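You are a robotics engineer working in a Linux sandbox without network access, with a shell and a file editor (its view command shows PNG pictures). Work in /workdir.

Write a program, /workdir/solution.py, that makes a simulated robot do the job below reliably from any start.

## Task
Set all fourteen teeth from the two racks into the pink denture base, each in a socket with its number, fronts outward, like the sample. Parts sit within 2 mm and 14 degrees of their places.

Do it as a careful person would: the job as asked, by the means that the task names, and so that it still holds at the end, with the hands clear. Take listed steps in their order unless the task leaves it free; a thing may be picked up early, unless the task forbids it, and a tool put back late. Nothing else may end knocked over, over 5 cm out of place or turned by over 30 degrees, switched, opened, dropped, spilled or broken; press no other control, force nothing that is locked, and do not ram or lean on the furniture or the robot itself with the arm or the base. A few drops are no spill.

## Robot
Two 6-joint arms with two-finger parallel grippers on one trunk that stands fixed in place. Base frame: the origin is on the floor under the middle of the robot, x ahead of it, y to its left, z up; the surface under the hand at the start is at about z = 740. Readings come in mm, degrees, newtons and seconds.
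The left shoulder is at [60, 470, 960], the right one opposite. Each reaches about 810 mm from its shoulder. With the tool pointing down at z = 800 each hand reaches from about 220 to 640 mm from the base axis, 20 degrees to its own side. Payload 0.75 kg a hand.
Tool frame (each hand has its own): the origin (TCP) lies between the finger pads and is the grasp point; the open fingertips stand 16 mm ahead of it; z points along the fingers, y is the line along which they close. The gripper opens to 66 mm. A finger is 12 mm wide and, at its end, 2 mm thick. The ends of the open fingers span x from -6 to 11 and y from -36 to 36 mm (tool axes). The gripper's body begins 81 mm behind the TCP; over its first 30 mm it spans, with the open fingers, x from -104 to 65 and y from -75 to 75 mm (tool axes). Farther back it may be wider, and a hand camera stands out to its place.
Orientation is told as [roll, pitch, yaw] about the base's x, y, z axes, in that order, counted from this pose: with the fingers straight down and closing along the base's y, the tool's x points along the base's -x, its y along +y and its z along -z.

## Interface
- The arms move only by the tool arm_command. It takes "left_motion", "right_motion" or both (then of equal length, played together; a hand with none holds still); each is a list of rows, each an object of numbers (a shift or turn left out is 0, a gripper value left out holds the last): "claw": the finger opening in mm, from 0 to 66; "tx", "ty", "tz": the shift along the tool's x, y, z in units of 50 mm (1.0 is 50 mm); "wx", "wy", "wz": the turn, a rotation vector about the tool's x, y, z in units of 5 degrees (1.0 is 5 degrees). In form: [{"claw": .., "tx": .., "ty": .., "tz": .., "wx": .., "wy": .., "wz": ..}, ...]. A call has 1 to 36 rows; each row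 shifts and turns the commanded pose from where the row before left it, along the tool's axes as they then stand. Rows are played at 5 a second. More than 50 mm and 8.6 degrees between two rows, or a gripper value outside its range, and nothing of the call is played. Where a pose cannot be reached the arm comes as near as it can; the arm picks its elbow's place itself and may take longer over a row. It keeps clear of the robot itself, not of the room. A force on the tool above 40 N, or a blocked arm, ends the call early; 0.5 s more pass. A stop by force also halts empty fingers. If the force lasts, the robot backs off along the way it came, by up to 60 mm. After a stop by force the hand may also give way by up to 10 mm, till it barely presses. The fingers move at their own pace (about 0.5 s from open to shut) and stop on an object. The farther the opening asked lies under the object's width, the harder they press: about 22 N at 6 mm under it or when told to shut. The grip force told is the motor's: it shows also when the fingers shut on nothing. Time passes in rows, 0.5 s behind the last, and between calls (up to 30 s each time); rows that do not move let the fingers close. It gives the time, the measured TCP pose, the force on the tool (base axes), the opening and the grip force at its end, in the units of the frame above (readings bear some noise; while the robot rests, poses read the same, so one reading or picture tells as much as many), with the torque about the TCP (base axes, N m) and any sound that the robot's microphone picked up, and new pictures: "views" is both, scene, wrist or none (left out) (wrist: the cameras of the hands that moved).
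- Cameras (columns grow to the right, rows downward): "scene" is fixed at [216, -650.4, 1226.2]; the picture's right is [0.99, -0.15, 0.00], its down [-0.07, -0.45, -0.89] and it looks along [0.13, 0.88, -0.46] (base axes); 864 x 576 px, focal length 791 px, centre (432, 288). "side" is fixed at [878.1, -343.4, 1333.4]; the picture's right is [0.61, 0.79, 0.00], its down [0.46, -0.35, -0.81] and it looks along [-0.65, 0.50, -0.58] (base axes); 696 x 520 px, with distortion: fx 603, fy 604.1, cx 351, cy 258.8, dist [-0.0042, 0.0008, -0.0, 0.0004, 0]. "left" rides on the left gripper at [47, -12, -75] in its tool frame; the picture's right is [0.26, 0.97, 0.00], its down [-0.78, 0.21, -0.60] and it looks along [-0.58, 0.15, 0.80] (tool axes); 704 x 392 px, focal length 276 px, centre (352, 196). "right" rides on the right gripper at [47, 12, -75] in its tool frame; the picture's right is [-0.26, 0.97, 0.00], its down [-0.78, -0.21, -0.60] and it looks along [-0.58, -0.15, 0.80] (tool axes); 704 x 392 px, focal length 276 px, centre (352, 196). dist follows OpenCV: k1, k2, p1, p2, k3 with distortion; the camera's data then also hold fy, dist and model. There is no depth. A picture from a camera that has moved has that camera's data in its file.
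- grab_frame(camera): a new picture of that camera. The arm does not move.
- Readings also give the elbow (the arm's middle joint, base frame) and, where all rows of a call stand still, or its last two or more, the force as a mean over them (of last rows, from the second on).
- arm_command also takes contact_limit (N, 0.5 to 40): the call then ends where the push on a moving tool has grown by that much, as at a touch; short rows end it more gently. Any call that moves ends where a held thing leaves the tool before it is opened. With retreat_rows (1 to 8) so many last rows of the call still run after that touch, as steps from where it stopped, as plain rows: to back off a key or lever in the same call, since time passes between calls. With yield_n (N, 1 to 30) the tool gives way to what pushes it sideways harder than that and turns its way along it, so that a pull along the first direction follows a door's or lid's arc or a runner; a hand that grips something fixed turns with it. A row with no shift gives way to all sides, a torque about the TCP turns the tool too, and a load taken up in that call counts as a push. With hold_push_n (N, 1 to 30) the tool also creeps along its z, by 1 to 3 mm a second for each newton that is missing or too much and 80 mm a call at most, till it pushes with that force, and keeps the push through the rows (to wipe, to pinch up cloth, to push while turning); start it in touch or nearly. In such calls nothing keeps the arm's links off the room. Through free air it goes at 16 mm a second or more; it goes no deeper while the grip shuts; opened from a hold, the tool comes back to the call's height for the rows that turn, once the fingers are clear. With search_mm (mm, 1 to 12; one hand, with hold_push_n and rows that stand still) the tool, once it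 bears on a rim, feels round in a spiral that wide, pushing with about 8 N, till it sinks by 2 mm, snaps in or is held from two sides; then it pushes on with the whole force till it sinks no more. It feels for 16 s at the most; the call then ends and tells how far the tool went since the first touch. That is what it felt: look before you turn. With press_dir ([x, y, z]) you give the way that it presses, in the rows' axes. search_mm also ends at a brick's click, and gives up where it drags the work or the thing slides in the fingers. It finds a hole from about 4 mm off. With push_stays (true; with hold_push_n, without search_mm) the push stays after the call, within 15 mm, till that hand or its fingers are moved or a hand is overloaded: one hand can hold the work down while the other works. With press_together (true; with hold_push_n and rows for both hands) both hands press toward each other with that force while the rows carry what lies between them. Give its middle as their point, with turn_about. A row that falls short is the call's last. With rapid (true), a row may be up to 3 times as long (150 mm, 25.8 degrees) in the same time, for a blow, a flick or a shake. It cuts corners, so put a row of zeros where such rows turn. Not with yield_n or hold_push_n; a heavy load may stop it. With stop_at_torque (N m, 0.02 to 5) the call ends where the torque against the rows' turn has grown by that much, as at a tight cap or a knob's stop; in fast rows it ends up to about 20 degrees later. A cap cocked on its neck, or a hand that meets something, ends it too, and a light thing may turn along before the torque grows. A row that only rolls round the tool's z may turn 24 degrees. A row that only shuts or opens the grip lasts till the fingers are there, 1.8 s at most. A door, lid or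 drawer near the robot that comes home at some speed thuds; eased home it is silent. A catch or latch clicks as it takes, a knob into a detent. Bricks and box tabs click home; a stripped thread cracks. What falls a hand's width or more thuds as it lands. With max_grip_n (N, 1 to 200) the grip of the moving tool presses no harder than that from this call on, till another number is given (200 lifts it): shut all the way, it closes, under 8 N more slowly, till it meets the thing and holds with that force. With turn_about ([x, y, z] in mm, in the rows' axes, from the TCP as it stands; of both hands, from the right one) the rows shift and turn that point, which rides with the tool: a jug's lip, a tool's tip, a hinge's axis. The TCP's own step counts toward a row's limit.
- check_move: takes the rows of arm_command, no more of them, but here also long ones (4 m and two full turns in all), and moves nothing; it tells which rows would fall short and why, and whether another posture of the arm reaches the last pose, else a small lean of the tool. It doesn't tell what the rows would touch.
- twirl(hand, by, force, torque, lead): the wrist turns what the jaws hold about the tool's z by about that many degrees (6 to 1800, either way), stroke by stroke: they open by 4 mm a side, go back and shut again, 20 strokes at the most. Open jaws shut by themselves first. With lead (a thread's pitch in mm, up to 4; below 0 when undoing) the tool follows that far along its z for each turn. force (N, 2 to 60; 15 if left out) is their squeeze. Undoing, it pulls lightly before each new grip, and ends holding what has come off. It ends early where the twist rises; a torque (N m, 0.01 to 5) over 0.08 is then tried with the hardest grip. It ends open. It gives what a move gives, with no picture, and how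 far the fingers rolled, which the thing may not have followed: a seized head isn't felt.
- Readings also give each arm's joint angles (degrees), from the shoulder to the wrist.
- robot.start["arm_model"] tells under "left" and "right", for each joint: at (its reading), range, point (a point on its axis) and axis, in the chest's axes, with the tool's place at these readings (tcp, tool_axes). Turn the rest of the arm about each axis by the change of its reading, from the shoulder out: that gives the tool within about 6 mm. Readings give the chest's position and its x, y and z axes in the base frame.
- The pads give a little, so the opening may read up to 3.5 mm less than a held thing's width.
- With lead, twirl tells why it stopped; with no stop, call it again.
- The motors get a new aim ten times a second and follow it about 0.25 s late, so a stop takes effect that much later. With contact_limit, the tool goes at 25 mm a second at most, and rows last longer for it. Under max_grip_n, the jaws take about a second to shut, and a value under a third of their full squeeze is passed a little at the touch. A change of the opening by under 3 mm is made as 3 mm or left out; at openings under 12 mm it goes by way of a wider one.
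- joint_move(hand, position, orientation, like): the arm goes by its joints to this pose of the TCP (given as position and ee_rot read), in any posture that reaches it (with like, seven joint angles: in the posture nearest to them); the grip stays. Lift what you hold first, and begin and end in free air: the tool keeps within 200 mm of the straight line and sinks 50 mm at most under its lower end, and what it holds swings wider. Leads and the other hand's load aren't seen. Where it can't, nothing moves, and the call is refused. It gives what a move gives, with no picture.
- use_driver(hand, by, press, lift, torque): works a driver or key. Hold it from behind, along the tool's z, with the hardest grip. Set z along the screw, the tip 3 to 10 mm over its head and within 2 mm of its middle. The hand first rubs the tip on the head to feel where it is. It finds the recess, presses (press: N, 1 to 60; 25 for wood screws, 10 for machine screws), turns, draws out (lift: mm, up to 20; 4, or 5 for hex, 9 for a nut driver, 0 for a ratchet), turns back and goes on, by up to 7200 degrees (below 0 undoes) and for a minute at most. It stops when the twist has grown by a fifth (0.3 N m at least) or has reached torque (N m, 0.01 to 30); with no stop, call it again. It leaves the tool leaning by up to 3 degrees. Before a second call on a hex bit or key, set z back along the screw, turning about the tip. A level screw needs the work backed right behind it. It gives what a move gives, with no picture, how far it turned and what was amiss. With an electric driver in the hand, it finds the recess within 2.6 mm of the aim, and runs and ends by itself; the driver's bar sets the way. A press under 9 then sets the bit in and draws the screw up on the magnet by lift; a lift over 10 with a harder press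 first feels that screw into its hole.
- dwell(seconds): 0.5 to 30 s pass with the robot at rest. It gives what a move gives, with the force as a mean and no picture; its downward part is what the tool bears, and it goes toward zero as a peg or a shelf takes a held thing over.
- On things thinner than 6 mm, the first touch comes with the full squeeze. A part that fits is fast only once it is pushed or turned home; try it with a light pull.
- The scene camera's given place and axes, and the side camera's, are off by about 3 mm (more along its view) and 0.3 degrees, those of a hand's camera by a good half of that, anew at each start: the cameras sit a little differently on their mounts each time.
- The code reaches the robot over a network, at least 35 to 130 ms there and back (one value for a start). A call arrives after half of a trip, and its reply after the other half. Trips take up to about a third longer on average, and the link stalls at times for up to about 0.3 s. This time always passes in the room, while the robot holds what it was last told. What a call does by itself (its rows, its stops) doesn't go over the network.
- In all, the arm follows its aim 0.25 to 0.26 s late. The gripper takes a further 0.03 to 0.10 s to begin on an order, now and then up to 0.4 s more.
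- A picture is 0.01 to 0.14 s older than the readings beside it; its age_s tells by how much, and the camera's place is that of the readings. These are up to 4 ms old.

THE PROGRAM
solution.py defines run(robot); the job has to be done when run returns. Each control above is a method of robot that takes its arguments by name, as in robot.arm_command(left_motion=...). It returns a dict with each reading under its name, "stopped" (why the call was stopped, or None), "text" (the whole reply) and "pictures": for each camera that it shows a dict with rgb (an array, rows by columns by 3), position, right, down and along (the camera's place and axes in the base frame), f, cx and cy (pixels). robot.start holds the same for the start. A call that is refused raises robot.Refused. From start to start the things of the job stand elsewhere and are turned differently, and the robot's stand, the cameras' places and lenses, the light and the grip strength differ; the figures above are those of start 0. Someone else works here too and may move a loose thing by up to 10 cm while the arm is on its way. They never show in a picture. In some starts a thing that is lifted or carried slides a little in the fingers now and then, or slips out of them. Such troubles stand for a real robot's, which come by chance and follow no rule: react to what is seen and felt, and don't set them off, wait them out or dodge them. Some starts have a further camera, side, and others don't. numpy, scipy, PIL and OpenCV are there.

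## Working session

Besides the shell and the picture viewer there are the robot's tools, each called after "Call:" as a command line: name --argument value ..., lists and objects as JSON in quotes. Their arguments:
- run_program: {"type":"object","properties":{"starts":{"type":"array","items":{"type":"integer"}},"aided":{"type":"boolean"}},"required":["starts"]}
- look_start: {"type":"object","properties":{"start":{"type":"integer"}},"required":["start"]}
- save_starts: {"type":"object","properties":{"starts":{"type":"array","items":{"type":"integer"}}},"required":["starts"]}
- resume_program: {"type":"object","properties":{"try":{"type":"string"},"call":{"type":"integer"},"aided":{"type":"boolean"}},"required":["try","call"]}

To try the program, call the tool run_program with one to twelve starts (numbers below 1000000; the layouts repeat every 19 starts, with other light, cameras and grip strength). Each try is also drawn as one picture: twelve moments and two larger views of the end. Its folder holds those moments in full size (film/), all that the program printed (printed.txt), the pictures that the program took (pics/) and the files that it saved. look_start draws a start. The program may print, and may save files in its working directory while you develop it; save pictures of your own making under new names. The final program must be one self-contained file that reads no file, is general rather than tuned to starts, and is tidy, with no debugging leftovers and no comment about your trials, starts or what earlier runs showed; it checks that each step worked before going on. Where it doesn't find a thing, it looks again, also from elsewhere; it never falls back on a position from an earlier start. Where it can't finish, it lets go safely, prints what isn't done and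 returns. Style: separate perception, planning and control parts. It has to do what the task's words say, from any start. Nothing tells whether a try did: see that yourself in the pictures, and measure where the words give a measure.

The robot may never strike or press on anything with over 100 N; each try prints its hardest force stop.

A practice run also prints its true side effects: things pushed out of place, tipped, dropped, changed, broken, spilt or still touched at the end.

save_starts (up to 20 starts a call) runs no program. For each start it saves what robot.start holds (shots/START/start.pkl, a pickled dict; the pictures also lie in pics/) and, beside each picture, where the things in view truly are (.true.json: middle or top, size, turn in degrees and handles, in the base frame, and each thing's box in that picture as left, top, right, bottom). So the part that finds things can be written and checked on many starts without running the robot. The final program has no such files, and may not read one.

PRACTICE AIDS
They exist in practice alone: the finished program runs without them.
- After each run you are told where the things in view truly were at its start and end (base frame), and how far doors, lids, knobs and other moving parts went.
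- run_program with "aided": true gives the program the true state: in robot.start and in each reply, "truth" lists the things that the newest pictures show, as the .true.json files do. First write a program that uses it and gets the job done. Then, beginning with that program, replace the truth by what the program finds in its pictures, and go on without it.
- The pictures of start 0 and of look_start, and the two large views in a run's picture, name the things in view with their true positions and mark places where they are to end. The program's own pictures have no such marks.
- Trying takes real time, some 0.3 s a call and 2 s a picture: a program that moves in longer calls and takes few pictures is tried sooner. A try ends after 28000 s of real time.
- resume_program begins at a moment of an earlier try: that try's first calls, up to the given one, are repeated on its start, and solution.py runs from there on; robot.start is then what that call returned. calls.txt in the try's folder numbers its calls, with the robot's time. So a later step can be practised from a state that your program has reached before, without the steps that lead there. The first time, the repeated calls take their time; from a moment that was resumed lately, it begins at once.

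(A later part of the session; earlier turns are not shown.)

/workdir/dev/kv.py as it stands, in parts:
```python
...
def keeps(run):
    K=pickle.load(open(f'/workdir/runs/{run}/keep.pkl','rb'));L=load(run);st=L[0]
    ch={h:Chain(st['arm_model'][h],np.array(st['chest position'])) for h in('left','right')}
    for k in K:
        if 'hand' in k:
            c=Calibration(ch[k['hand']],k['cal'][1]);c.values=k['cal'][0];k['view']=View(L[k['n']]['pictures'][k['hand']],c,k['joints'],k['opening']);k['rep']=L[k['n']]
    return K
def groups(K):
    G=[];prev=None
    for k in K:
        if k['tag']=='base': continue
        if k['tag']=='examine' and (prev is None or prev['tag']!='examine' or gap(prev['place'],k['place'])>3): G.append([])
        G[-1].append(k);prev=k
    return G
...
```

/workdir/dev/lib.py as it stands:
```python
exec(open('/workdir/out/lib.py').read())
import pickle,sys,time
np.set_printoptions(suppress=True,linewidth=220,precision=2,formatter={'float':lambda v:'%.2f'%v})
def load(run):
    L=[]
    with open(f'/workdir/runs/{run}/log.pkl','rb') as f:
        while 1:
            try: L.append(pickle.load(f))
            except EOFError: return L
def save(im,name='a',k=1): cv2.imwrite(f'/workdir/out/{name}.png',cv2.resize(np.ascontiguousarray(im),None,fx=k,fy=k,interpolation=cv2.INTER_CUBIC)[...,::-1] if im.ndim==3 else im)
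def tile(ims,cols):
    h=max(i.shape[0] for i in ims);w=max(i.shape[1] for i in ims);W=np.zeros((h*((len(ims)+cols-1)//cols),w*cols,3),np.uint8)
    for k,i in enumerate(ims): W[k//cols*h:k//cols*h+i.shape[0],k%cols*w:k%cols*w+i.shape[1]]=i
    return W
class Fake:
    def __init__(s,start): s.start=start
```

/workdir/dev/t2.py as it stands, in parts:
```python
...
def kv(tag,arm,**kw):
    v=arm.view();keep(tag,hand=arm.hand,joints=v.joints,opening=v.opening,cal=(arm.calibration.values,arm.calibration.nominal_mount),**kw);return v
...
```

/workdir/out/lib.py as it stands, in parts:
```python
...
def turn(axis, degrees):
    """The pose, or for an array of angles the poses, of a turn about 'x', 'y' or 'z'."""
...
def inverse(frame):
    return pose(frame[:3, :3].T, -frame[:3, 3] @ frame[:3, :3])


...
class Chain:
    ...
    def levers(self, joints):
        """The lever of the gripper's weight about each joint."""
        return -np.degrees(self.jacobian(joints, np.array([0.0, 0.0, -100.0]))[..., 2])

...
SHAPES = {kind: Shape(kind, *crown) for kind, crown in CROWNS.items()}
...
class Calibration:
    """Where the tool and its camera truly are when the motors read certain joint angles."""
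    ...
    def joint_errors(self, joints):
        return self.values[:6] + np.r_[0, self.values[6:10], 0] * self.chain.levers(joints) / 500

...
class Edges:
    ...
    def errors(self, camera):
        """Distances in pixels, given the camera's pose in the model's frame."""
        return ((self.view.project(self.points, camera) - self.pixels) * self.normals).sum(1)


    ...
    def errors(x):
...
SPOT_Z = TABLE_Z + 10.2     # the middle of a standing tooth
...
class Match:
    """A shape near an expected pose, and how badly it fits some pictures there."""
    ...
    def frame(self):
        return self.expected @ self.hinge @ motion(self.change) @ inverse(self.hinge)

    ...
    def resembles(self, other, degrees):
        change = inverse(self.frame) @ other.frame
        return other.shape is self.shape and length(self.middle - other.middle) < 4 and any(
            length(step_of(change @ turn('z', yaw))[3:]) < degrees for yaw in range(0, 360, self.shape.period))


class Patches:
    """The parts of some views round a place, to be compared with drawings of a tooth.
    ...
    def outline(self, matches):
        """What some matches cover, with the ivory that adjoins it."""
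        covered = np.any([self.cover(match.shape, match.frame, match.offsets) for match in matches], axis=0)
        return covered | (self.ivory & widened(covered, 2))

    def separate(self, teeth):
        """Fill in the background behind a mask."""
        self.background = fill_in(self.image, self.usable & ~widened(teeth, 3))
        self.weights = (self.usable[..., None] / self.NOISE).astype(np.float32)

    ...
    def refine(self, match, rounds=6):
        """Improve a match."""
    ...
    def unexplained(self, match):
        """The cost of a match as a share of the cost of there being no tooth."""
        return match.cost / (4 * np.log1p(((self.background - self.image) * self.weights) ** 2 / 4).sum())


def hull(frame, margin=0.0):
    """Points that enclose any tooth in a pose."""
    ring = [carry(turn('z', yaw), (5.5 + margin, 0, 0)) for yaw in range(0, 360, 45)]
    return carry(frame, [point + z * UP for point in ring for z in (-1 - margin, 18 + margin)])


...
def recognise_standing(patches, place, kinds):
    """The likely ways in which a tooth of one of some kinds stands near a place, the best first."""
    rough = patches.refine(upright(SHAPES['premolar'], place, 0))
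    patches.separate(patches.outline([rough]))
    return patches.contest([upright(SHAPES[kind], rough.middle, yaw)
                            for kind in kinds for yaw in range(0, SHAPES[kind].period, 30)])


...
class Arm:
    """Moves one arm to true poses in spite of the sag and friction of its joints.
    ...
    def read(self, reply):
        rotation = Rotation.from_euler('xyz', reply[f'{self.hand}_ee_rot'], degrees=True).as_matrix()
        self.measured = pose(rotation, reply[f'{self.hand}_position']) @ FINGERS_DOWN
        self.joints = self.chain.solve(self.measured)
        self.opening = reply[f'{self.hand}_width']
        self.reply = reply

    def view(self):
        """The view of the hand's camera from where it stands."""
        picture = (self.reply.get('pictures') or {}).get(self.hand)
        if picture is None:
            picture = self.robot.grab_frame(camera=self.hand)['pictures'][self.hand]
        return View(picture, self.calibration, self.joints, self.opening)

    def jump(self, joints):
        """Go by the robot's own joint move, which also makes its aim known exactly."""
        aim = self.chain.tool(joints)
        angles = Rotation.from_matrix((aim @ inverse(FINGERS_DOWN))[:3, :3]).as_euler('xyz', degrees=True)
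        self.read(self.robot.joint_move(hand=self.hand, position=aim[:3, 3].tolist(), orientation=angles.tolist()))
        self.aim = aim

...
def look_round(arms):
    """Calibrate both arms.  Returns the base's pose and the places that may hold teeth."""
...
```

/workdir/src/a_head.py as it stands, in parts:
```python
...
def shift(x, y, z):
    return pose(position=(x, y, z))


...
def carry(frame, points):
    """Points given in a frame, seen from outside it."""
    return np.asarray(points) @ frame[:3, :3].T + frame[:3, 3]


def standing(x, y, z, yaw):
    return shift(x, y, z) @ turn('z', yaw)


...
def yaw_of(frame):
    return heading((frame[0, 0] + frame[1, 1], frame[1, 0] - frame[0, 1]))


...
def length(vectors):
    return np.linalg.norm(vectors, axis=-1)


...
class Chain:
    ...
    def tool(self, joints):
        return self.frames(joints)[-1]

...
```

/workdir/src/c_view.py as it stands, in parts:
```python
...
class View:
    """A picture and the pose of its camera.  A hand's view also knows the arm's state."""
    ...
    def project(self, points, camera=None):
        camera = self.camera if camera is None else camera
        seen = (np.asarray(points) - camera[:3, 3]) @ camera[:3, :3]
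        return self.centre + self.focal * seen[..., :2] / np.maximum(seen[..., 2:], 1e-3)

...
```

View /workdir/out/a.png

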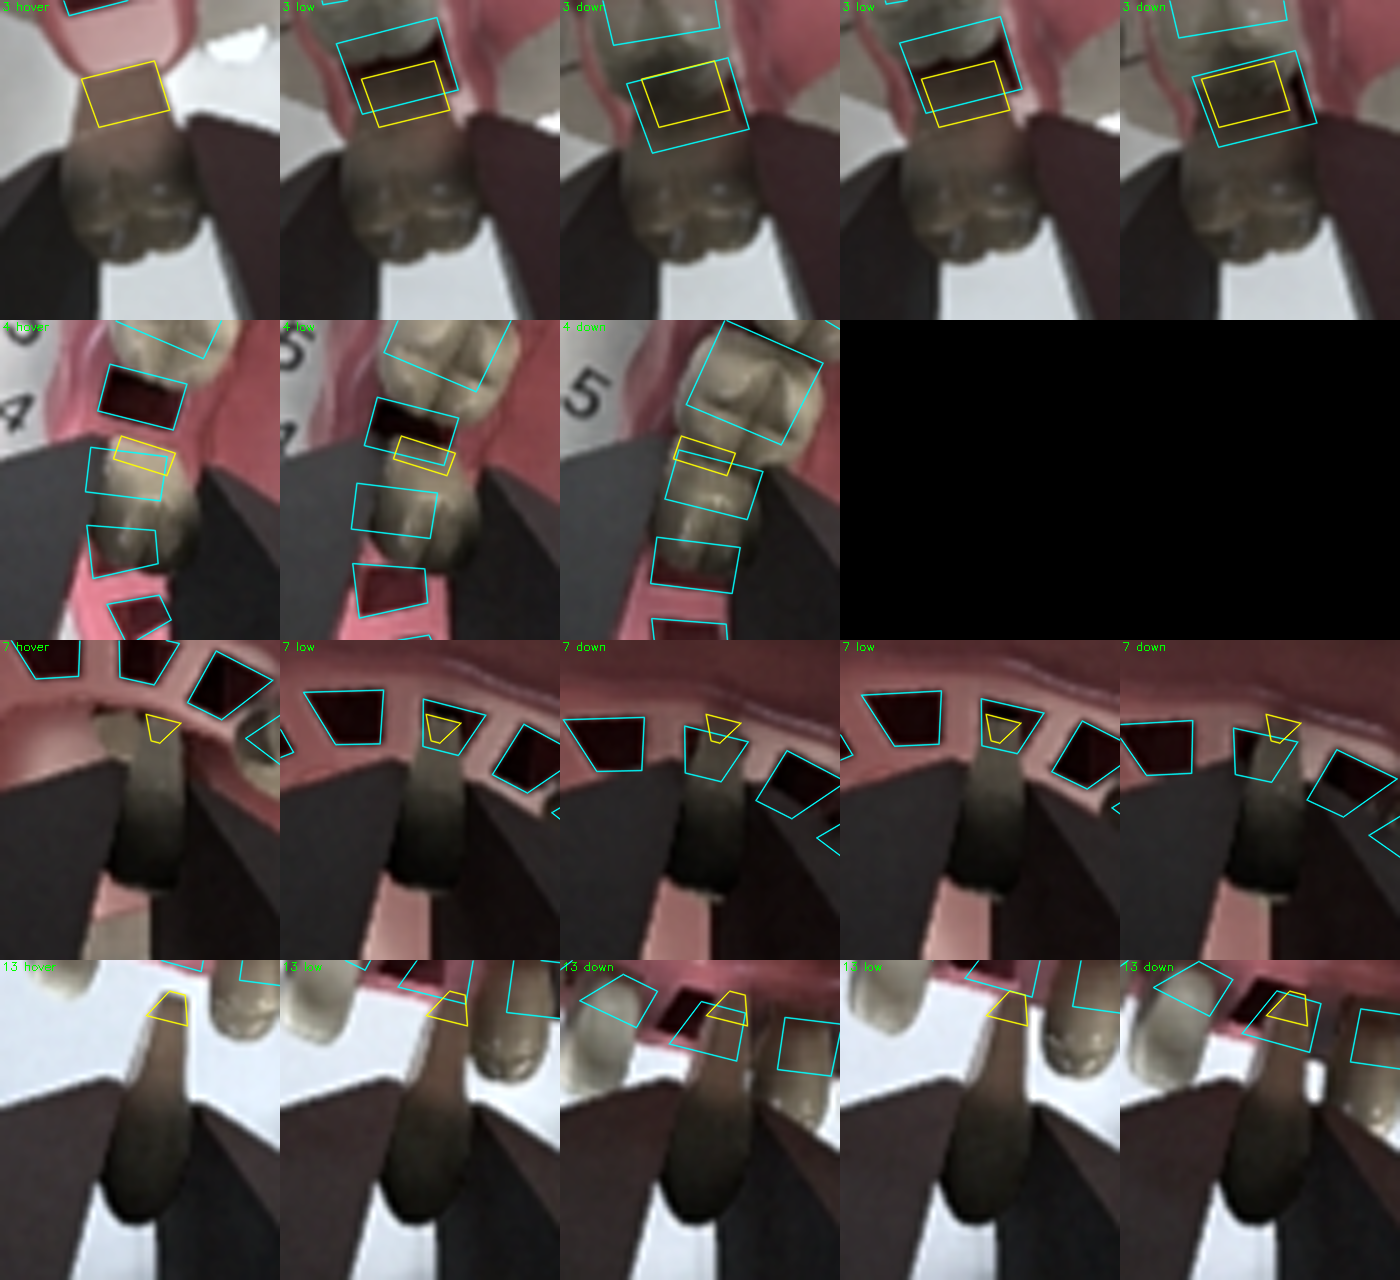

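```bash
cd /workdir; cat > dev/f5.py <<'EOF'
exec(open('/workdir/dev/kv.py').read())
for run in sys.argv[1:]:
  K=keeps(run);G=groups(K);B0=K[0]['base'];L=load(run);tb=next(t for t in L[0]['truth'] if 'base' in t['name']);print(tb);TB=standing(*tb['centre'][:2],804,tb['yaw'])
  print({t['name']:(t['size'],t['centre'][2],t.get('foot_top_z')) for t in L[0]['truth'] if t['name'] in SHAPES})
  for i,g in enumerate(G):
    d={k['tag']:k for k in g}
    if 'after' not in d: continue
    sh=SHAPES[d['lift']['kind']];held=d['lift']['held'];b=d['after']['base'];out=[]
    for k in [k for k in g if k['tag'] in('at','grip','lift','over','hover','low','down','deeper')][:8]:
        v=k['view'];c=carry(v.tool@held,(0,0,sh.height/2));T=[t for t in k['rep'].get('truth',[]) if t['name']==sh.kind]
        if not T: out.append('  --  ');continue
        t=min(T,key=lambda t:length(c-t['centre']));out.append('%s %+.1f t%d'%(k['tag'][:2],c[2]-t['centre'][2],t['tilt']))
    print(i,sh.kind[:7],'tooth z %.1f base z %.1f'%(d['at']['frame'][2,3],b[2,3]),*out)
EOF
export OMP_NUM_THREADS=1; python3 dev/f5.py 010_start0 010_start14
```

```text
{'name': 'pink denture base', 'centre': [324.0, 70.0, 772.0], 'size': [100.0, 100.0, 64.0], 'yaw': -43.0, 'tilt': 0, 'foot_top_z': [740.0, 804.0]}
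{'central incisor': ([7.0, 6.0, 17.0], 749.0, [740.0, 757.0]), 'lateral incisor': ([5.0, 6.0, 16.0], 748.0, [740.0, 756.0]), 'canine': ([7.0, 7.0, 18.0], 749.0, [740.0, 758.0]), 'premolar': ([6.0, 8.0, 16.0], 748.0, [740.0, 756.0]), 'molar': ([9.0, 10.0, 15.0], 748.0, [740.0, 755.0])}
0 molar tooth z 738.8 base z 804.0 at -1.4 t0 gr -1.3 t0 li -0.9 t0 ov -1.7 t0 ho -1.3 t0 lo -1.1 t0 do -1.9 t0 de -1.2 t0
1 molar tooth z 738.3 base z 804.0 at -1.9 t0 gr -1.3 t0 li -1.7 t0 ov -1.6 t5 ho -1.6 t5 lo -1.5 t5 do -1.6 t5 de -1.4 t4
2 molar tooth z 738.2 base z 804.1 at -2.0 t0 gr -1.9 t0 li -2.1 t0 ov -1.9 t0 ho -1.8 t0 lo -1.5 t0 do -1.9 t3 de -1.9 t4
3 molar tooth z 738.3 base z 804.4 at -1.9 t0 gr -1.7 t0 li -1.3 t0 ov -0.2 t0 ho -0.0 t0 lo -0.4 t1 do -0.0 t1 lo -0.9 t0
4 premola tooth z 738.3 base z 805.4 at -2.0 t0 gr -1.9 t1 li -1.6 t1 ov -1.8 t1 ho -1.9 t1 lo -2.0 t1 do -2.0 t1
5 premola tooth z 738.4 base z 804.7 at -1.8 t0 gr -1.7 t3 li -1.6 t3 ov -1.7 t3 ho -2.0 t3 lo -1.6 t3 do -1.7 t4 de -1.8 t3
6 premola tooth z 739.2 base z 805.1 at -1.1 t0 gr -0.6 t1 li -0.8 t1 ov -0.7 t1 ho -0.6 t1 lo -1.3 t1 do -1.6 t0 lo -0.9 t2
7 lateral tooth z 738.4 base z 803.8 at -1.4 t0 gr +0.2 t0 li -0.2 t1 ov -0.8 t0 ho -0.7 t0 lo -0.7 t2 do -1.3 t2 lo -0.6 t1
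8 lateral tooth z 738.6 base z 804.1 at -1.3 t0 gr -0.8 t1 li -1.4 t1 ov +0.2 t1 ho -0.6 t0 lo -0.1 t1 do -0.8 t0 de -0.2 t1
9 premola tooth z 738.5 base z 805.1 at -1.8 t0 gr -1.8 t0 li -1.9 t0 ov -1.1 t0 ho -1.2 t0 lo -1.4 t1 do -1.2 t0 de -1.1 t0
10 central tooth z 739.3 base z 805.6 at -1.4 t0 gr -1.0 t1 li -1.0 t1 ov -0.8 t1 ho -0.6 t1 lo -0.5 t1 do -1.0 t1 de -0.4 t1
11 central tooth z 739.5 base z 804.2 at -1.2 t0 gr -1.2 t2 li -0.9 t2 ov -0.1 t2 ho -0.2 t2 lo -0.4 t2 do -0.4 t8
12 canine tooth z 738.5 base z 806.2 at -1.7 t0 gr -0.8 t15 li -0.9 t15 ov -2.3 t15 ho -1.4 t15 lo -1.3 t15 do -1.9 t16
13 canine tooth z 739.2 base z 803.6 at -1.0 t0 gr -0.9 t0 li -0.8 t1 ov -1.9 t1 ho -1.9 t1 lo -1.6 t2 do -1.7 t1 lo -1.3 t1
{'name': 'pink denture base', 'centre': [388.0, 4.0, 772.0], 'size': [100.0, 100.0, 64.0], 'yaw': 98.0, 'tilt': 0, 'foot_top_z': [740.0, 804.0]}
{'central incisor': ([7.0, 6.0, 17.0], 749.0, [740.0, 757.0]), 'lateral incisor': ([5.0, 6.0, 16.0], 748.0, [740.0, 756.0]), 'canine': ([7.0, 7.0, 18.0], 749.0, [740.0, 758.0]), 'premolar': ([6.0, 8.0, 16.0], 748.0, [740.0, 756.0]), 'molar': ([9.0, 10.0, 15.0], 748.0, [740.0, 755.0])}
0 molar tooth z 740.1 base z 804.4 at -0.2 t0 gr -0.1 t0 li +0.2 t0 ov -0.3 t0 ho +0.4 t0 lo +0.0 t0 do -0.5 t1 de -0.6 t0
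1 molar tooth z 740.3 base z 804.1 at +0.1 t0 gr +0.5 t0 li +0.1 t0 ov +0.5 t0 ho +0.4 t0 lo +0.1 t0 do -0.1 t0 de -0.3 t1
2 molar tooth z 740.6 base z 804.2 at +0.3 t0 gr +0.6 t0 li +0.7 t0 ov -0.1 t0 ho -0.4 t0 lo -0.3 t1 do -0.2 t10 de -0.7 t3
3 molar tooth z 739.6 base z 803.6 at -0.7 t0 gr -0.6 t1 li +0.2 t1 ov +0.0 t1 ho -0.3 t1 lo -0.6 t1 do +4.4 t0 de +2.1 t0
4 lateral tooth z 738.9 base z 805.4 at -1.0 t0 gr -0.6 t15 li -1.3 t15 ov -0.7 t15 ho -0.5 t15 lo -0.6 t15 do -0.8 t16 de -0.6 t21
5 premola tooth z 740.4 base z 804.5 at +0.2 t0 gr +0.2 t1 li +0.9 t1 ov -1.2 t1 ho -0.2 t1 lo -0.9 t1 do -0.7 t1 lo -1.1 t2
6 lateral tooth z 740.4 base z 804.7 at +0.5 t0 gr +0.9 t20 li +0.7 t20 ov +0.2 t21 ho +0.3 t20 lo +0.4 t20 do -0.3 t19 lo -0.4 t20
7 premola tooth z 739.5 base z 805.9 at -0.7 t0 gr -1.0 t1 li -0.5 t4 ov -1.1 t4 ho -1.3 t4 lo -1.0 t4 do -1.4 t4 de -1.5 t4
8 premola tooth z 738.8 base z 805.2 at -1.4 t0 gr -1.3 t1 li -1.3 t1 ov -0.8 t1 ho -1.0 t1 lo -0.8 t1 do -1.2 t1 de -1.4 t1
9 premola tooth z 739.5 base z 805.8 at -0.8 t0 gr -0.7 t5 li -0.2 t5 ov -0.5 t7 ho -0.6 t7 lo -0.7 t8 do -0.9 t7
11 central tooth z 740.2 base z 804.5 at -0.4 t0 gr -0.4 t3 li -0.3 t3 ov -0.2 t3 ho +0.3 t3 lo +0.2 t3 do -0.3 t5
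12 canine tooth z 739.9 base z 803.8 at -0.2 t0 gr +0.0 t0 li +0.1 t0 ov -0.7 t0 ho -0.8 t0 lo -0.3 t0 do -0.5 t0 lo -0.6 t0
```

```bash
cd /workdir; cat > dev/f6.py <<'EOF'
exec(open('/workdir/dev/kv.py').read())
class Replay:
    Refused=KeyError
    def __init__(s,L): s.L=L;s.start=L[0];s.n=0
    def __getattr__(s,name):
        def call(**kw):
            s.n+=1;assert s.L[s.n]['call']==name,(s.n,name,s.L[s.n]['call']);return s.L[s.n]
        return call
for run in sys.argv[1:]:
    L=load(run);R=Replay(L);arms=[Arm(R,h) for h in('left','right')]
    for a in arms: a.jump(np.zeros(6))
    calls=[];_c=calibrate
    def calibrate(*a): r=_c(*a);calls.append((a,r));return r
    base,_,views=look_round(arms);calibrate=_c;print(R.n,base[:3,3],calls[-1][1][2])
    K=keeps(run);G=groups(K);A={a.hand:a for a in arms};E=[]
    for g in G:
        ex=[k for k in g if k['tag']=='examine'];V=[View(L[k['n']]['pictures'][k['hand']],A[k['hand']].calibration,k['joints'],k['opening']) for k in ex]
        P=Patches(V,hull(shift(*ex[0]['place'][:2],740)));t=time.time();M=recognise_standing(P,ex[0]['place'],list(SHAPES));m=M[0];alt=([x for x in M if not x.resembles(m,35)]+M[-1:])[0]
        print(m.shape.kind,m.frame[:3,3],'%.1f'%yaw_of(m.frame),'margin %.2f u %.2f'%(alt.cost/m.cost,P.unexplained(m)),m.offsets.ravel(),'%.1f'%(time.time()-t))
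        p=carry(m.frame,(0,0,9));E.append((p,[(v,v.project(p)+o) for v,o in zip(V,m.offsets)]))
    (fingers,rims,spots,_,_),(base,marks,_)=calls[-1]
    for v in [e.view for e in fingers+rims]+[s[0] for s in spots]+[v for _,x in E for v,_ in x]:
        for key in('rgb','colour','redness','pink','yellowness','finger_mask'): v.__dict__.pop(key,None)
    import __main__
    pickle.dump((fingers,rims,spots,base,marks,E,[a.calibration for a in arms]),open(f'out/cal_{run}.pkl','wb'))
EOF
export OMP_NUM_THREADS=1 OPENBLAS_NUM_THREADS=1; python3 dev/f6.py 010_start0 > out/x0.txt & python3 dev/f6.py 010_start14; wait; cat out/x0.txt
```

```text
40 [379.98 5.62 804.00] 0.26015047651696377
molar [529.64 255.72 740.12] 9.2 margin 1.76 u 0.07 [0.98 0.03 -0.48 1.20 0.23 -1.12] 4.0
molar [519.09 174.39 740.44] -1.7 margin 1.82 u 0.07 [0.25 1.40 0.04 -0.44 0.49 -1.28] 4.2
molar [523.28 27.90 740.44] -12.0 margin 1.86 u 0.07 [-0.39 -0.10 0.33 -0.90 -0.63 1.31] 4.8
molar [371.84 -208.66 739.55] 13.1 margin 1.96 u 0.06 [-1.29 0.24 -0.12 0.09 -0.36 -0.75] 3.8
lateral incisor [339.29 92.91 739.04] 83.4 margin 2.21 u 0.08 [1.45 0.01 -0.03 0.26 -0.36 -0.59] 3.6
premolar [549.48 68.00 739.92] 85.6 margin 3.33 u 0.05 [1.40 -0.16 -0.72 1.19 0.83 -0.24] 4.1
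lateral incisor [481.18 52.27 740.21] 154.0 margin 3.63 u 0.04 [1.17 -0.64 0.27 1.55 0.55 0.00] 3.9
premolar [542.60 -19.05 739.83] 171.0 margin 3.60 u 0.05 [-1.31 0.12 -0.07 -0.36 0.08 0.28] 3.9
premolar [407.90 -114.38 738.81] 87.9 margin 2.87 u 0.07 [-0.05 0.54 1.09 -1.09 -0.02 -0.42] 4.1
premolar [503.19 -165.61 739.51] 12.1 margin 3.02 u 0.08 [-0.26 0.92 -1.05 -0.45 -0.19 0.06] 3.4
central incisor [489.70 20.78 740.68] -22.9 margin 1.85 u 0.06 [0.57 0.19 -0.34 0.73 -0.27 -0.59] 3.3
central incisor [510.05 -110.25 740.21] -177.1 margin 2.47 u 0.05 [-0.49 0.46 0.42 0.01 -0.53 0.14] 3.1
canine [466.29 21.69 739.97] 2.9 margin 2.25 u 0.07 [0.07 0.23 -0.61 0.98 0.26 -1.00] 3.8
canine [468.74 -42.09 739.87] -29.3 margin 2.85 u 0.05 [-0.95 -0.29 -0.82 0.53 -0.29 -0.46] 3.6
33 [323.34 71.14 804.00] 0.28328166831304524
molar [559.77 237.78 739.08] 2.2 margin 1.42 u 0.11 [1.06 -0.78 1.05 -0.18 -0.19 -1.11] 3.8
molar [490.93 230.24 738.51] 112.9 margin 1.68 u 0.13 [0.64 -0.65 1.05 0.35 -0.03 -1.20] 3.9
molar [427.36 116.30 738.67] 4.4 margin 1.40 u 0.13 [-0.61 -0.64 -0.84 -1.35 1.05 -0.21] 4.0
molar [470.21 -169.86 738.80] 76.0 margin 1.71 u 0.08 [-0.91 -0.72 -0.86 -0.58 -0.01 0.53] 4.3
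premolar [376.87 210.85 738.42] 70.3 margin 1.95 u 0.11 [0.22 -0.94 0.61 0.81 0.06 -1.51] 3.7
premolar [374.94 165.70 738.31] 127.4 margin 1.76 u 0.14 [0.53 -0.51 0.72 0.26 -0.52 -0.82] 3.4
premolar [470.84 38.02 739.13] 163.8 margin 2.01 u 0.13 [1.34 0.49 -0.56 -1.61 -0.71 -0.07] 3.1
lateral incisor [513.03 -11.31 738.89] -126.2 margin 2.93 u 0.06 [0.33 -0.67 -0.00 0.36 -0.02 -0.47] 3.0
lateral incisor [459.40 -100.24 738.80] 69.8 margin 2.64 u 0.07 [-0.48 -0.59 -0.32 -0.18 0.37 -0.08] 3.1
premolar [361.48 -130.81 738.91] 107.4 margin 2.85 u 0.07 [-0.07 0.28 -0.32 -0.33 -0.24 -0.23] 3.0
central incisor [419.27 49.60 739.11] -176.8 margin 1.39 u 0.11 [-0.88 -0.49 -0.42 -1.20 0.72 -0.05] 3.0
central incisor [327.65 -29.87 739.58] 76.3 margin 1.95 u 0.08 [-0.22 -0.65 -0.94 -0.39 0.19 -0.26] 3.1
canine [501.30 124.73 738.46] 89.7 margin 2.07 u 0.08 [0.14 -0.34 -0.23 -0.53 0.06 -0.38] 3.3
canine [604.07 56.98 739.43] 57.5 margin 1.96 u 0.08 [0.33 0.83 1.29 -0.22 0.05 -0.97] 3.1
```

```bash
cd /workdir; cat > dev/f7.py <<'EOF'
exec(open('/workdir/dev/lib.py').read())
def study(run,ext=(),rs=1.2,use=True,verbose=False):
    fingers,rims,spots,base,marks,E,cals=pickle.load(open(f'out/cal_{run}.pkl','rb'))
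    V=list(dict.fromkeys([e.view for e in fingers+rims]+[s[0] for s in spots]+[v for _,x in E for v,_ in x]));grp=[[v for v in V if v.calibration is c] for c in cals]
    X=dict(gain=[.01]*6,link=[1.5]*3,axis=[.3]*10,focal=[.01],sag2=[.5]*4,tool=[.5]*2,off=[1.5]*6,scale=[.01],sin=[.5]*12,dist=[.01]);names=[k for k in ext];sp=np.r_[Calibration.SPREAD,np.concatenate([X[k] for k in names]+[[]])];n=len(sp)
    P0=np.array([p for p,_ in E]);P0[:,2]=749
    def cams(x):
        out={};M={};F={}
        for c,g,y in zip(cals,grp,x[:2*n].reshape(2,n)*sp):
            c.values=y[:19];e={};i=19
            for k in names: e[k]=y[i:i+len(X[k])];i+=len(X[k])
            J=np.array([v.joints for v in g]);q=J+c.joint_errors(J)
            if 'gain' in e: q=q+e['gain']*(J-J.mean(0))
            if 'sin' in e: q=q+e['sin'][:6]*np.sin(np.radians(J))+e['sin'][6:]*np.cos(np.radians(J))
            if 'sag2' in e: q[:,1:5]+=e['sag2']*np.tanh(c.chain.levers(J)[:,1:5]/15)
            ch=c.chain;f=shift(*ch.shoulder+y[10:13]);ln=np.array([0,ch.upper,ch.fore,0,0,ch.hand]);ln[[1,2,5]]+=e.get('link',0)
            for j in range(6):
                if 'axis' in e and j<5: f=f@turn('x',e['axis'][2*j])@turn('y' if ch.AXES[j]=='z' else 'z',e['axis'][2*j+1])
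                if 'off' in e and j in(1,3,5): f=f@shift(e['off'][j-1],e['off'][j],0)
                f=f@turn(ch.AXES[j],q[:,j])@shift(0,0,ln[j])
            M[c]=c.mount;out.update(zip(g,f@M[c]))
            for v in g: v.focal=v.__dict__.setdefault('f0',v.focal)*(1+e.get('focal',[0])[0])
        return out,M,1+e.get('scale',[0])[0]
    def parts(x):
        C,M,s=cams(x);b=inverse(base@standing(x[2*n],x[2*n+1],0,x[2*n+2]));b[:2]/=s;mk=marks+x[2*n+3:2*n+3+marks.size].reshape(-1,3);pp=P0+np.c_[x[2*n+3+marks.size:].reshape(-1,2),np.zeros(len(E))]
        def cam(v):
            c=inverse(base@standing(x[2*n],x[2*n+1],0,x[2*n+2]))@C[v];c[:3,3]/=s;return c
        return (np.concatenate([e.errors(M[e.view.calibration]) for e in fingers]),[e.errors(cam(e.view)) for e in rims],np.concatenate([(v.project(mk[w],C[v])-px).ravel() for v,w,px in spots]),
            np.concatenate([v.project(p,C[v])-px for p,(_,o) in zip(pp,E) for v,px in o]),mk)
    def cost(x):
        a,b,c,d,mk=parts(x);m=np.r_[a/.4,np.concatenate(b)/rs,c/.5,d/(.4 if use else 100)];return np.r_[m/(1+m*m/4)**.4,x[:2*n],(mk[:,2]-SPOT_Z)/.7]
    x0=np.r_[np.concatenate([np.r_[c.values/Calibration.SPREAD,np.zeros(n-19)] for c in cals]),np.zeros(3+marks.size+2*len(E))]
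    r=least_squares(cost,x0,max_nfev=8);a,b,c,d,mk=parts(r.x);rms=lambda v:np.sqrt(np.mean(np.square(v)))
    print(run,ext,rs,'cost %.0f fingers %.2f rims %.2f spots %.2f teeth %.2f spotz %.2f'%(2*r.cost,rms(a),rms(np.concatenate(b)),np.median(np.abs(c))*1.48,rms(d),mk[:,2].mean()),flush=True)
    if verbose: print((r.x[:2*n].reshape(2,n)*sp)[:,19:]*(100 if ext[0] in('focal','scale','gain') else 1))
for run in sys.argv[1:]:
    study(run);study(run,rs=3)
    for e in('gain','link','axis','focal','sag2','off','scale','sin'): study(run,(e,),verbose=True)
    study(run,('gain','link','axis','focal','sag2','off','scale','sin'))
EOF
export OMP_NUM_THREADS=1 OPENBLAS_NUM_THREADS=1; python3 dev/f7.py 010_start0 > out/x0.txt & python3 dev/f7.py 010_start14; wait; cat out/x0.txt
```

```text
010_start14 () 1.2 cost 785 fingers 0.23 rims 0.43 spots 0.43 teeth 0.73 spotz 750.26
010_start14 () 3 cost 419 fingers 0.16 rims 0.57 spots 0.32 teeth 0.59 spotz 750.16
010_start14 ('gain',) 1.2 cost 747 fingers 0.23 rims 0.42 spots 0.41 teeth 0.69 spotz 750.21
[[0.32 0.47 0.36 -0.48 0.54 -0.08]
 [0.21 0.09 -0.01 -0.13 -0.00 -0.06]]
010_start14 ('link',) 1.2 cost 765 fingers 0.23 rims 0.42 spots 0.41 teeth 0.66 spotz 750.14
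[[0.73 1.06 0.10]
 [1.27 -0.56 -0.37]]
010_start14 ('axis',) 1.2 cost 682 fingers 0.21 rims 0.40 spots 0.37 teeth 0.61 spotz 750.19
[[0.11 0.31 -0.03 -0.00 0.04 0.10 -0.06 0.21 0.16 0.00]
 [-0.09 0.03 -0.40 -0.02 -0.01 0.02 -0.01 -0.20 -0.17 0.02]]
010_start14 ('focal',) 1.2 cost 768 fingers 0.22 rims 0.43 spots 0.44 teeth 0.64 spotz 750.08
[[0.41]
 [0.68]]
010_start14 ('sag2',) 1.2 cost 778 fingers 0.23 rims 0.43 spots 0.42 teeth 0.69 spotz 750.27
[[0.06 -0.03 0.00 -0.02]
 [-0.04 0.04 0.04 -0.07]]
010_start14 ('off',) 1.2 cost 690 fingers 0.21 rims 0.38 spots 0.38 teeth 0.74 spotz 750.29
[[0.44 -0.11 -1.55 -0.11 -0.53 -0.20]
 [-1.01 0.26 0.75 0.26 -2.56 0.44]]
010_start14 ('scale',) 1.2 cost 724 fingers 0.20 rims 0.40 spots 0.43 teeth 0.76 spotz 750.24
[[0.00]
 [0.74]]
010_start14 ('sin',) 1.2 cost 695 fingers 0.22 rims 0.40 spots 0.38 teeth 0.61 spotz 750.24
[[0.48 -0.45 -0.22 -0.31 -0.10 -0.05 -0.22 -0.27 -0.13 0.09 -0.24 -0.11]
 [0.25 -0.16 -0.05 -0.16 0.28 -0.05 0.08 -0.09 -0.03 0.25 0.15 -0.04]]
010_start14 ('gain', 'link', 'axis', 'focal', 'sag2', 'off', 'scale', 'sin') 1.2 cost 478 fingers 0.16 rims 0.34 spots 0.28 teeth 0.35 spotz 750.04
010_start0 () 1.2 cost 490 fingers 0.23 rims 0.47 spots 0.38 teeth 0.54 spotz 749.92
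010_start0 () 3 cost 270 fingers 0.19 rims 0.68 spots 0.27 teeth 0.40 spotz 749.96
010_start0 ('gain',) 1.2 cost 458 fingers 0.22 rims 0.46 spots 0.36 teeth 0.54 spotz 749.78
[[0.33 0.17 -0.03 0.41 0.35 -0.03]
 [0.24 -0.07 -0.06 -0.16 0.26 -0.06]]
010_start0 ('link',) 1.2 cost 453 fingers 0.23 rims 0.44 spots 0.33 teeth 0.49 spotz 749.79
[[-0.03 -0.46 1.84]
 [1.01 -2.22 -1.22]]
010_start0 ('axis',) 1.2 cost 408 fingers 0.23 rims 0.45 spots 0.30 teeth 0.25 spotz 750.11
[[0.28 0.25 0.11 -0.00 -0.05 -0.04 0.04 -0.05 -0.01 0.00]
 [-0.07 -0.33 0.05 -0.02 -0.05 -0.12 0.10 0.05 -0.17 0.01]]
010_start0 ('focal',) 1.2 cost 482 fingers 0.23 rims 0.47 spots 0.36 teeth 0.54 spotz 749.81
[[0.71]
 [0.04]]
010_start0 ('sag2',) 1.2 cost 437 fingers 0.22 rims 0.44 spots 0.35 teeth 0.42 spotz 749.75
[[-0.02 0.01 -0.13 -0.10]
 [-0.01 -0.01 0.07 -0.19]]
010_start0 ('off',) 1.2 cost 446 fingers 0.21 rims 0.45 spots 0.36 teeth 0.49 spotz 749.89
[[0.66 -0.33 -0.29 -0.33 -1.13 -0.13]
 [-0.03 -0.13 -0.11 -0.13 -2.03 0.37]]
010_start0 ('scale',) 1.2 cost 462 fingers 0.22 rims 0.46 spots 0.37 teeth 0.54 spotz 749.97
[[-0.00]
 [0.70]]
010_start0 ('sin',) 1.2 cost 422 fingers 0.22 rims 0.44 spots 0.31 teeth 0.51 spotz 749.88
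[[0.10 -0.03 0.12 0.31 0.29 -0.04 0.02 -0.18 -0.06 0.10 -0.10 -0.19]
 [-0.73 -0.21 -0.10 -0.02 -0.12 -0.11 -0.51 0.03 0.12 0.34 -0.07 -0.06]]
010_start0 ('gain', 'link', 'axis', 'focal', 'sag2', 'off', 'scale', 'sin') 1.2 cost 307 fingers 0.19 rims 0.34 spots 0.26 teeth 0.64 spotz 749.95
```

```bash
cd /workdir; cat > dev/f8.py <<'EOF'
exec(open('/workdir/dev/kv.py').read())
for run in sys.argv[1:]:
    D=list(pickle.load(open(f'out/cal_{run}.pkl','rb')))[:7];cals=dict(zip(('left','right'),D[6]));H=[]
    for i,g in enumerate(groups(keeps(run))):
        for k in g:
            if k['tag']=='pre':
                v=k['view'];P=Patches([v],hull(k['frame']),.01);m=Match(SHAPES[k['kind']],k['frame'],shift(0,0,8),(2,2,.01,0,0,2));m=P.refine(m);P.separate(P.outline([m]));m=P.refine(m)
                px=v.project(carry(m.frame,(0,0,9)));w=View(dict(rgb=np.zeros((392,704,3),np.uint8)[:1,:1],f=v.focal,cx=v.centre[0]+.5,cy=v.centre[1]+.5,right=[1,0,0],down=[0,1,0],along=[0,0,1],position=[0,0,0]),cals[k['hand']],k['joints'],0);H.append((i,w,px))
    pickle.dump(D+[H],open(f'out/cal_{run}.pkl','wb'))
EOF
python3 - <<'EOF'
s=open('/workdir/dev/f7.py').read()
s=s.replace("E,cals=pickle","E,cals,H=pickle").replace("for v,_ in x]));grp","for v,_ in x]+[h[1] for h in H]));grp")
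s=s.replace("for v,px in o]),mk)","for v,px in o]),mk,np.array([v.project(pp[i],C[v])-px for i,v,px in H]))").replace("a,b,c,d,mk=parts","a,b,c,d,mk,h=parts")
s=s.replace("dist=[.01])","dist=[.01],tilt=[.3]*2,woff=[1.5]*2,rimz=[1.])")
s=s.replace("            for j in range(6):","            if 'tilt' in e: f=f@turn('x',e['tilt'][0])@turn('y',e['tilt'][1])\n            for j in range(6):\n                if 'woff' in e and j==5: f=f@shift(*e['woff'],0)")
s=s.replace("return out,M,1+e.get('scale',[0])[0]","return out,M,(1+e.get('scale',[0])[0],e.get('rimz',[0])[0])").replace("b[:2]/=s;","").replace("c[:3,3]/=s;","c[2,3]-=s[1];c[:3,3]/=s[0];")
s=s.replace("spotz %.2f'%(","spotz %.2f'%(").replace("mk[:,2].mean()),flush=True)","mk[:,2].mean()),'held-out',h.mean(0),'rms %.2f %.2f'%(rms(h[:,0]),rms(h[:,1])),flush=True)")
s=s[:s.index("for run in sys.argv")]+'''for run in sys.argv[1:]:
    study(run,use=False);study(run);study(run,rs=2.5)
    for e in(('scale','rimz'),('scale','rimz','tilt'),('scale','rimz','tilt','woff'),('scale','rimz','tilt','sag2'),('scale','rimz','tilt','link','woff'),('scale','rimz','axis','off'),('scale','rimz','tilt','gain'),('scale','rimz','tilt','sin'),('scale','rimz','gain','link','axis','focal','sag2','off','sin')): study(run,e,2,verbose=len(e)<6)
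'''
s=s.replace("*(100 if ext[0] in('focal','scale','gain') else 1))","*np.r_[100,np.ones(n-20)])")
open('/workdir/dev/f7.py','w').write(s)
EOF
export OMP_NUM_THREADS=1 OPENBLAS_NUM_THREADS=1; python3 dev/f8.py 010_start0 010_start14; python3 dev/f7.py 010_start0 > out/x0.txt & python3 dev/f7.py 010_start14; wait; cat out/x0.txt
```

```text
010_start14 () 1.2 cost 677 fingers 0.22 rims 0.43 spots 0.44 teeth 0.85 spotz 750.20 held-out [-0.49 0.82] rms 1.52 1.26
010_start14 () 1.2 cost 785 fingers 0.23 rims 0.43 spots 0.43 teeth 0.73 spotz 750.26 held-out [-0.27 0.85] rms 1.08 1.23
010_start14 () 2.5 cost 463 fingers 0.17 rims 0.54 spots 0.33 teeth 0.60 spotz 750.17 held-out [-0.12 0.78] rms 1.41 1.23
010_start14 ('scale', 'rimz') 2 cost 504 fingers 0.17 rims 0.46 spots 0.36 teeth 0.65 spotz 750.19 held-out [-0.12 0.55] rms 1.35 1.11
[[0.00 -0.00]
 [0.69 -0.04]]
010_start14 ('scale', 'rimz', 'tilt') 2 cost 477 fingers 0.17 rims 0.46 spots 0.36 teeth 0.50 spotz 750.19 held-out [-0.27 0.10] rms 1.19 0.63
[[0.00 -0.00 0.27 0.60]
 [0.74 0.62 -0.13 0.31]]
010_start14 ('scale', 'rimz', 'tilt', 'woff') 2 cost 415 fingers 0.15 rims 0.38 spots 0.32 teeth 0.53 spotz 750.26 held-out [-0.17 0.07] rms 1.19 0.97
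[[0.00 0.00 0.17 0.65 -0.62 -0.51]
 [0.84 0.72 0.07 0.21 -2.37 0.62]]
010_start14 ('scale', 'rimz', 'tilt', 'sag2') 2 cost 474 fingers 0.17 rims 0.46 spots 0.36 teeth 0.50 spotz 750.18 held-out [-0.23 0.10] rms 1.12 0.65
[[-0.00 0.00 0.24 0.56 0.00 -0.01 0.04 -0.01]
 [0.75 0.53 -0.09 0.28 -0.04 0.04 0.04 -0.04]]
010_start14 ('scale', 'rimz', 'tilt', 'link', 'woff') 2 cost 392 fingers 0.15 rims 0.37 spots 0.30 teeth 0.45 spotz 750.21 held-out [-0.27 -0.05] rms 1.22 0.92
[[0.00 -0.00 0.14 0.55 1.45 1.72 -0.06 -0.07 -0.41]
 [1.10 0.99 0.23 0.06 2.20 1.66 0.22 -1.73 0.58]]
010_start14 ('scale', 'rimz', 'axis', 'off') 2 cost 370 fingers 0.15 rims 0.36 spots 0.26 teeth 0.45 spotz 750.20 held-out [-0.19 -0.01] rms 1.18 0.79
[[-0.00 0.00 0.17 0.62 0.19 -0.00 -0.03 -0.04 -0.07 0.05 0.03 0.00 1.58 0.39 -0.23 0.38 -0.31 -0.60]
 [0.92 0.76 0.12 0.16 -0.19 -0.01 0.16 -0.16 0.10 -0.13 -0.18 0.02 1.33 -0.84 0.72 -0.83 -1.93 -0.05]]
010_start14 ('scale', 'rimz', 'tilt', 'gain') 2 cost 423 fingers 0.16 rims 0.42 spots 0.30 teeth 0.49 spotz 750.19 held-out [-0.18 -0.20] rms 1.02 0.88
[[-0.00 -0.00 -0.00 0.29 0.01 0.01 0.01 -0.00 0.01 -0.00]
 [1.09 0.87 -0.01 0.09 0.01 0.01 0.00 -0.00 0.00 0.00]]
010_start14 ('scale', 'rimz', 'tilt', 'sin') 2 cost 392 fingers 0.16 rims 0.40 spots 0.30 teeth 0.43 spotz 750.23 held-out [-0.13 -0.60] rms 1.02 0.95
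[[0.00 -0.00 0.19 0.34 0.82 0.21 -0.02 -0.22 0.04 -0.03 -0.22 -0.27 -0.46 0.09 -0.29 -0.05]
 [1.11 1.04 0.07 -0.05 0.86 0.46 0.15 -0.14 0.21 0.03 0.16 -0.18 -0.23 0.07 -0.02 -0.06]]
010_start14 ('scale', 'rimz', 'gain', 'link', 'axis', 'focal', 'sag2', 'off', 'sin') 2 cost 306 fingers 0.15 rims 0.35 spots 0.26 teeth 0.27 spotz 750.28 held-out [-0.16 -0.59] rms 0.96 0.86
010_start0 () 1.2 cost 407 fingers 0.22 rims 0.46 spots 0.34 teeth 1.55 spotz 749.60 held-out [-0.20 1.67] rms 1.08 1.97
010_start0 () 1.2 cost 490 fingers 0.23 rims 0.47 spots 0.38 teeth 0.54 spotz 749.92 held-out [-0.28 1.01] rms 0.65 1.27
010_start0 () 2.5 cost 298 fingers 0.19 rims 0.62 spots 0.30 teeth 0.43 spotz 749.94 held-out [-0.16 0.75] rms 0.66 0.99
010_start0 ('scale', 'rimz') 2 cost 270 fingers 0.20 rims 0.50 spots 0.29 teeth 0.29 spotz 750.37 held-out [-0.17 0.39] rms 0.61 0.82
[[-0.00 0.00]
 [0.75 1.30]]
010_start0 ('scale', 'rimz', 'tilt') 2 cost 260 fingers 0.19 rims 0.49 spots 0.31 teeth 0.26 spotz 750.25 held-out [-0.11 0.09] rms 0.78 0.64
[[-0.00 -0.00 0.28 0.32]
 [0.80 0.93 -0.17 -0.05]]
010_start0 ('scale', 'rimz', 'tilt', 'woff') 2 cost 233 fingers 0.19 rims 0.45 spots 0.26 teeth 0.23 spotz 750.31 held-out [0.17 0.01] rms 1.28 0.68
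[[-0.00 0.00 0.23 0.29 -0.19 -0.23]
 [0.82 0.77 0.03 -0.22 -2.01 0.16]]
010_start0 ('scale', 'rimz', 'tilt', 'sag2') 2 cost 246 fingers 0.19 rims 0.47 spots 0.29 teeth 0.24 spotz 750.10 held-out [-0.08 0.43] rms 0.80 0.84
[[0.00 -0.00 0.16 0.22 -0.06 0.03 -0.08 -0.10]
 [0.80 0.67 -0.13 -0.10 -0.01 0.00 0.02 -0.08]]
010_start0 ('scale', 'rimz', 'tilt', 'link', 'woff') 2 cost 215 fingers 0.19 rims 0.42 spots 0.25 teeth 0.24 spotz 750.13 held-out [0.13 0.01] rms 1.11 0.74
[[0.00 -0.00 0.10 0.12 1.84 1.18 1.38 -0.03 -0.21]
 [1.07 0.97 0.07 -0.26 2.08 0.52 0.04 -1.34 0.19]]
010_start0 ('scale', 'rimz', 'axis', 'off') 2 cost 215 fingers 0.19 rims 0.43 spots 0.26 teeth 0.26 spotz 750.20 held-out [-0.02 -0.41] rms 0.85 0.69
[[-0.00 0.00 0.22 0.22 0.09 -0.00 -0.05 -0.04 0.03 -0.03 -0.01 0.00 1.85 0.04 0.24 0.04 0.22 -0.08]
 [0.89 0.83 0.13 -0.31 0.05 -0.01 0.07 -0.17 0.11 0.00 -0.15 0.01 1.53 -0.38 0.01 -0.38 -1.57 -0.23]]
010_start0 ('scale', 'rimz', 'tilt', 'gain') 2 cost 223 fingers 0.18 rims 0.44 spots 0.28 teeth 0.26 spotz 750.05 held-out [-0.03 -0.39] rms 0.71 0.78
[[-0.00 0.00 0.08 0.05 0.01 0.01 0.00 0.00 0.00 -0.00]
 [1.18 1.11 0.08 -0.27 0.01 0.01 0.00 -0.00 0.00 -0.00]]
010_start0 ('scale', 'rimz', 'tilt', 'sin') 2 cost 219 fingers 0.18 rims 0.43 spots 0.28 teeth 0.24 spotz 750.01 held-out [-0.16 -0.06] rms 0.62 0.89
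[[-0.00 -0.00 0.09 -0.01 0.47 0.07 0.27 0.23 0.17 -0.03 0.14 -0.44 -0.28 0.13 -0.09 -0.12]
 [1.18 1.11 0.09 -0.31 0.34 0.19 0.21 -0.01 0.15 -0.07 -0.30 -0.34 -0.16 -0.02 -0.13 -0.01]]
010_start0 ('scale', 'rimz', 'gain', 'link', 'axis', 'focal', 'sag2', 'off', 'sin') 2 cost 210 fingers 0.18 rims 0.38 spots 0.24 teeth 0.49 spotz 750.09 held-out [-0.08 0.37] rms 0.72 1.25
```

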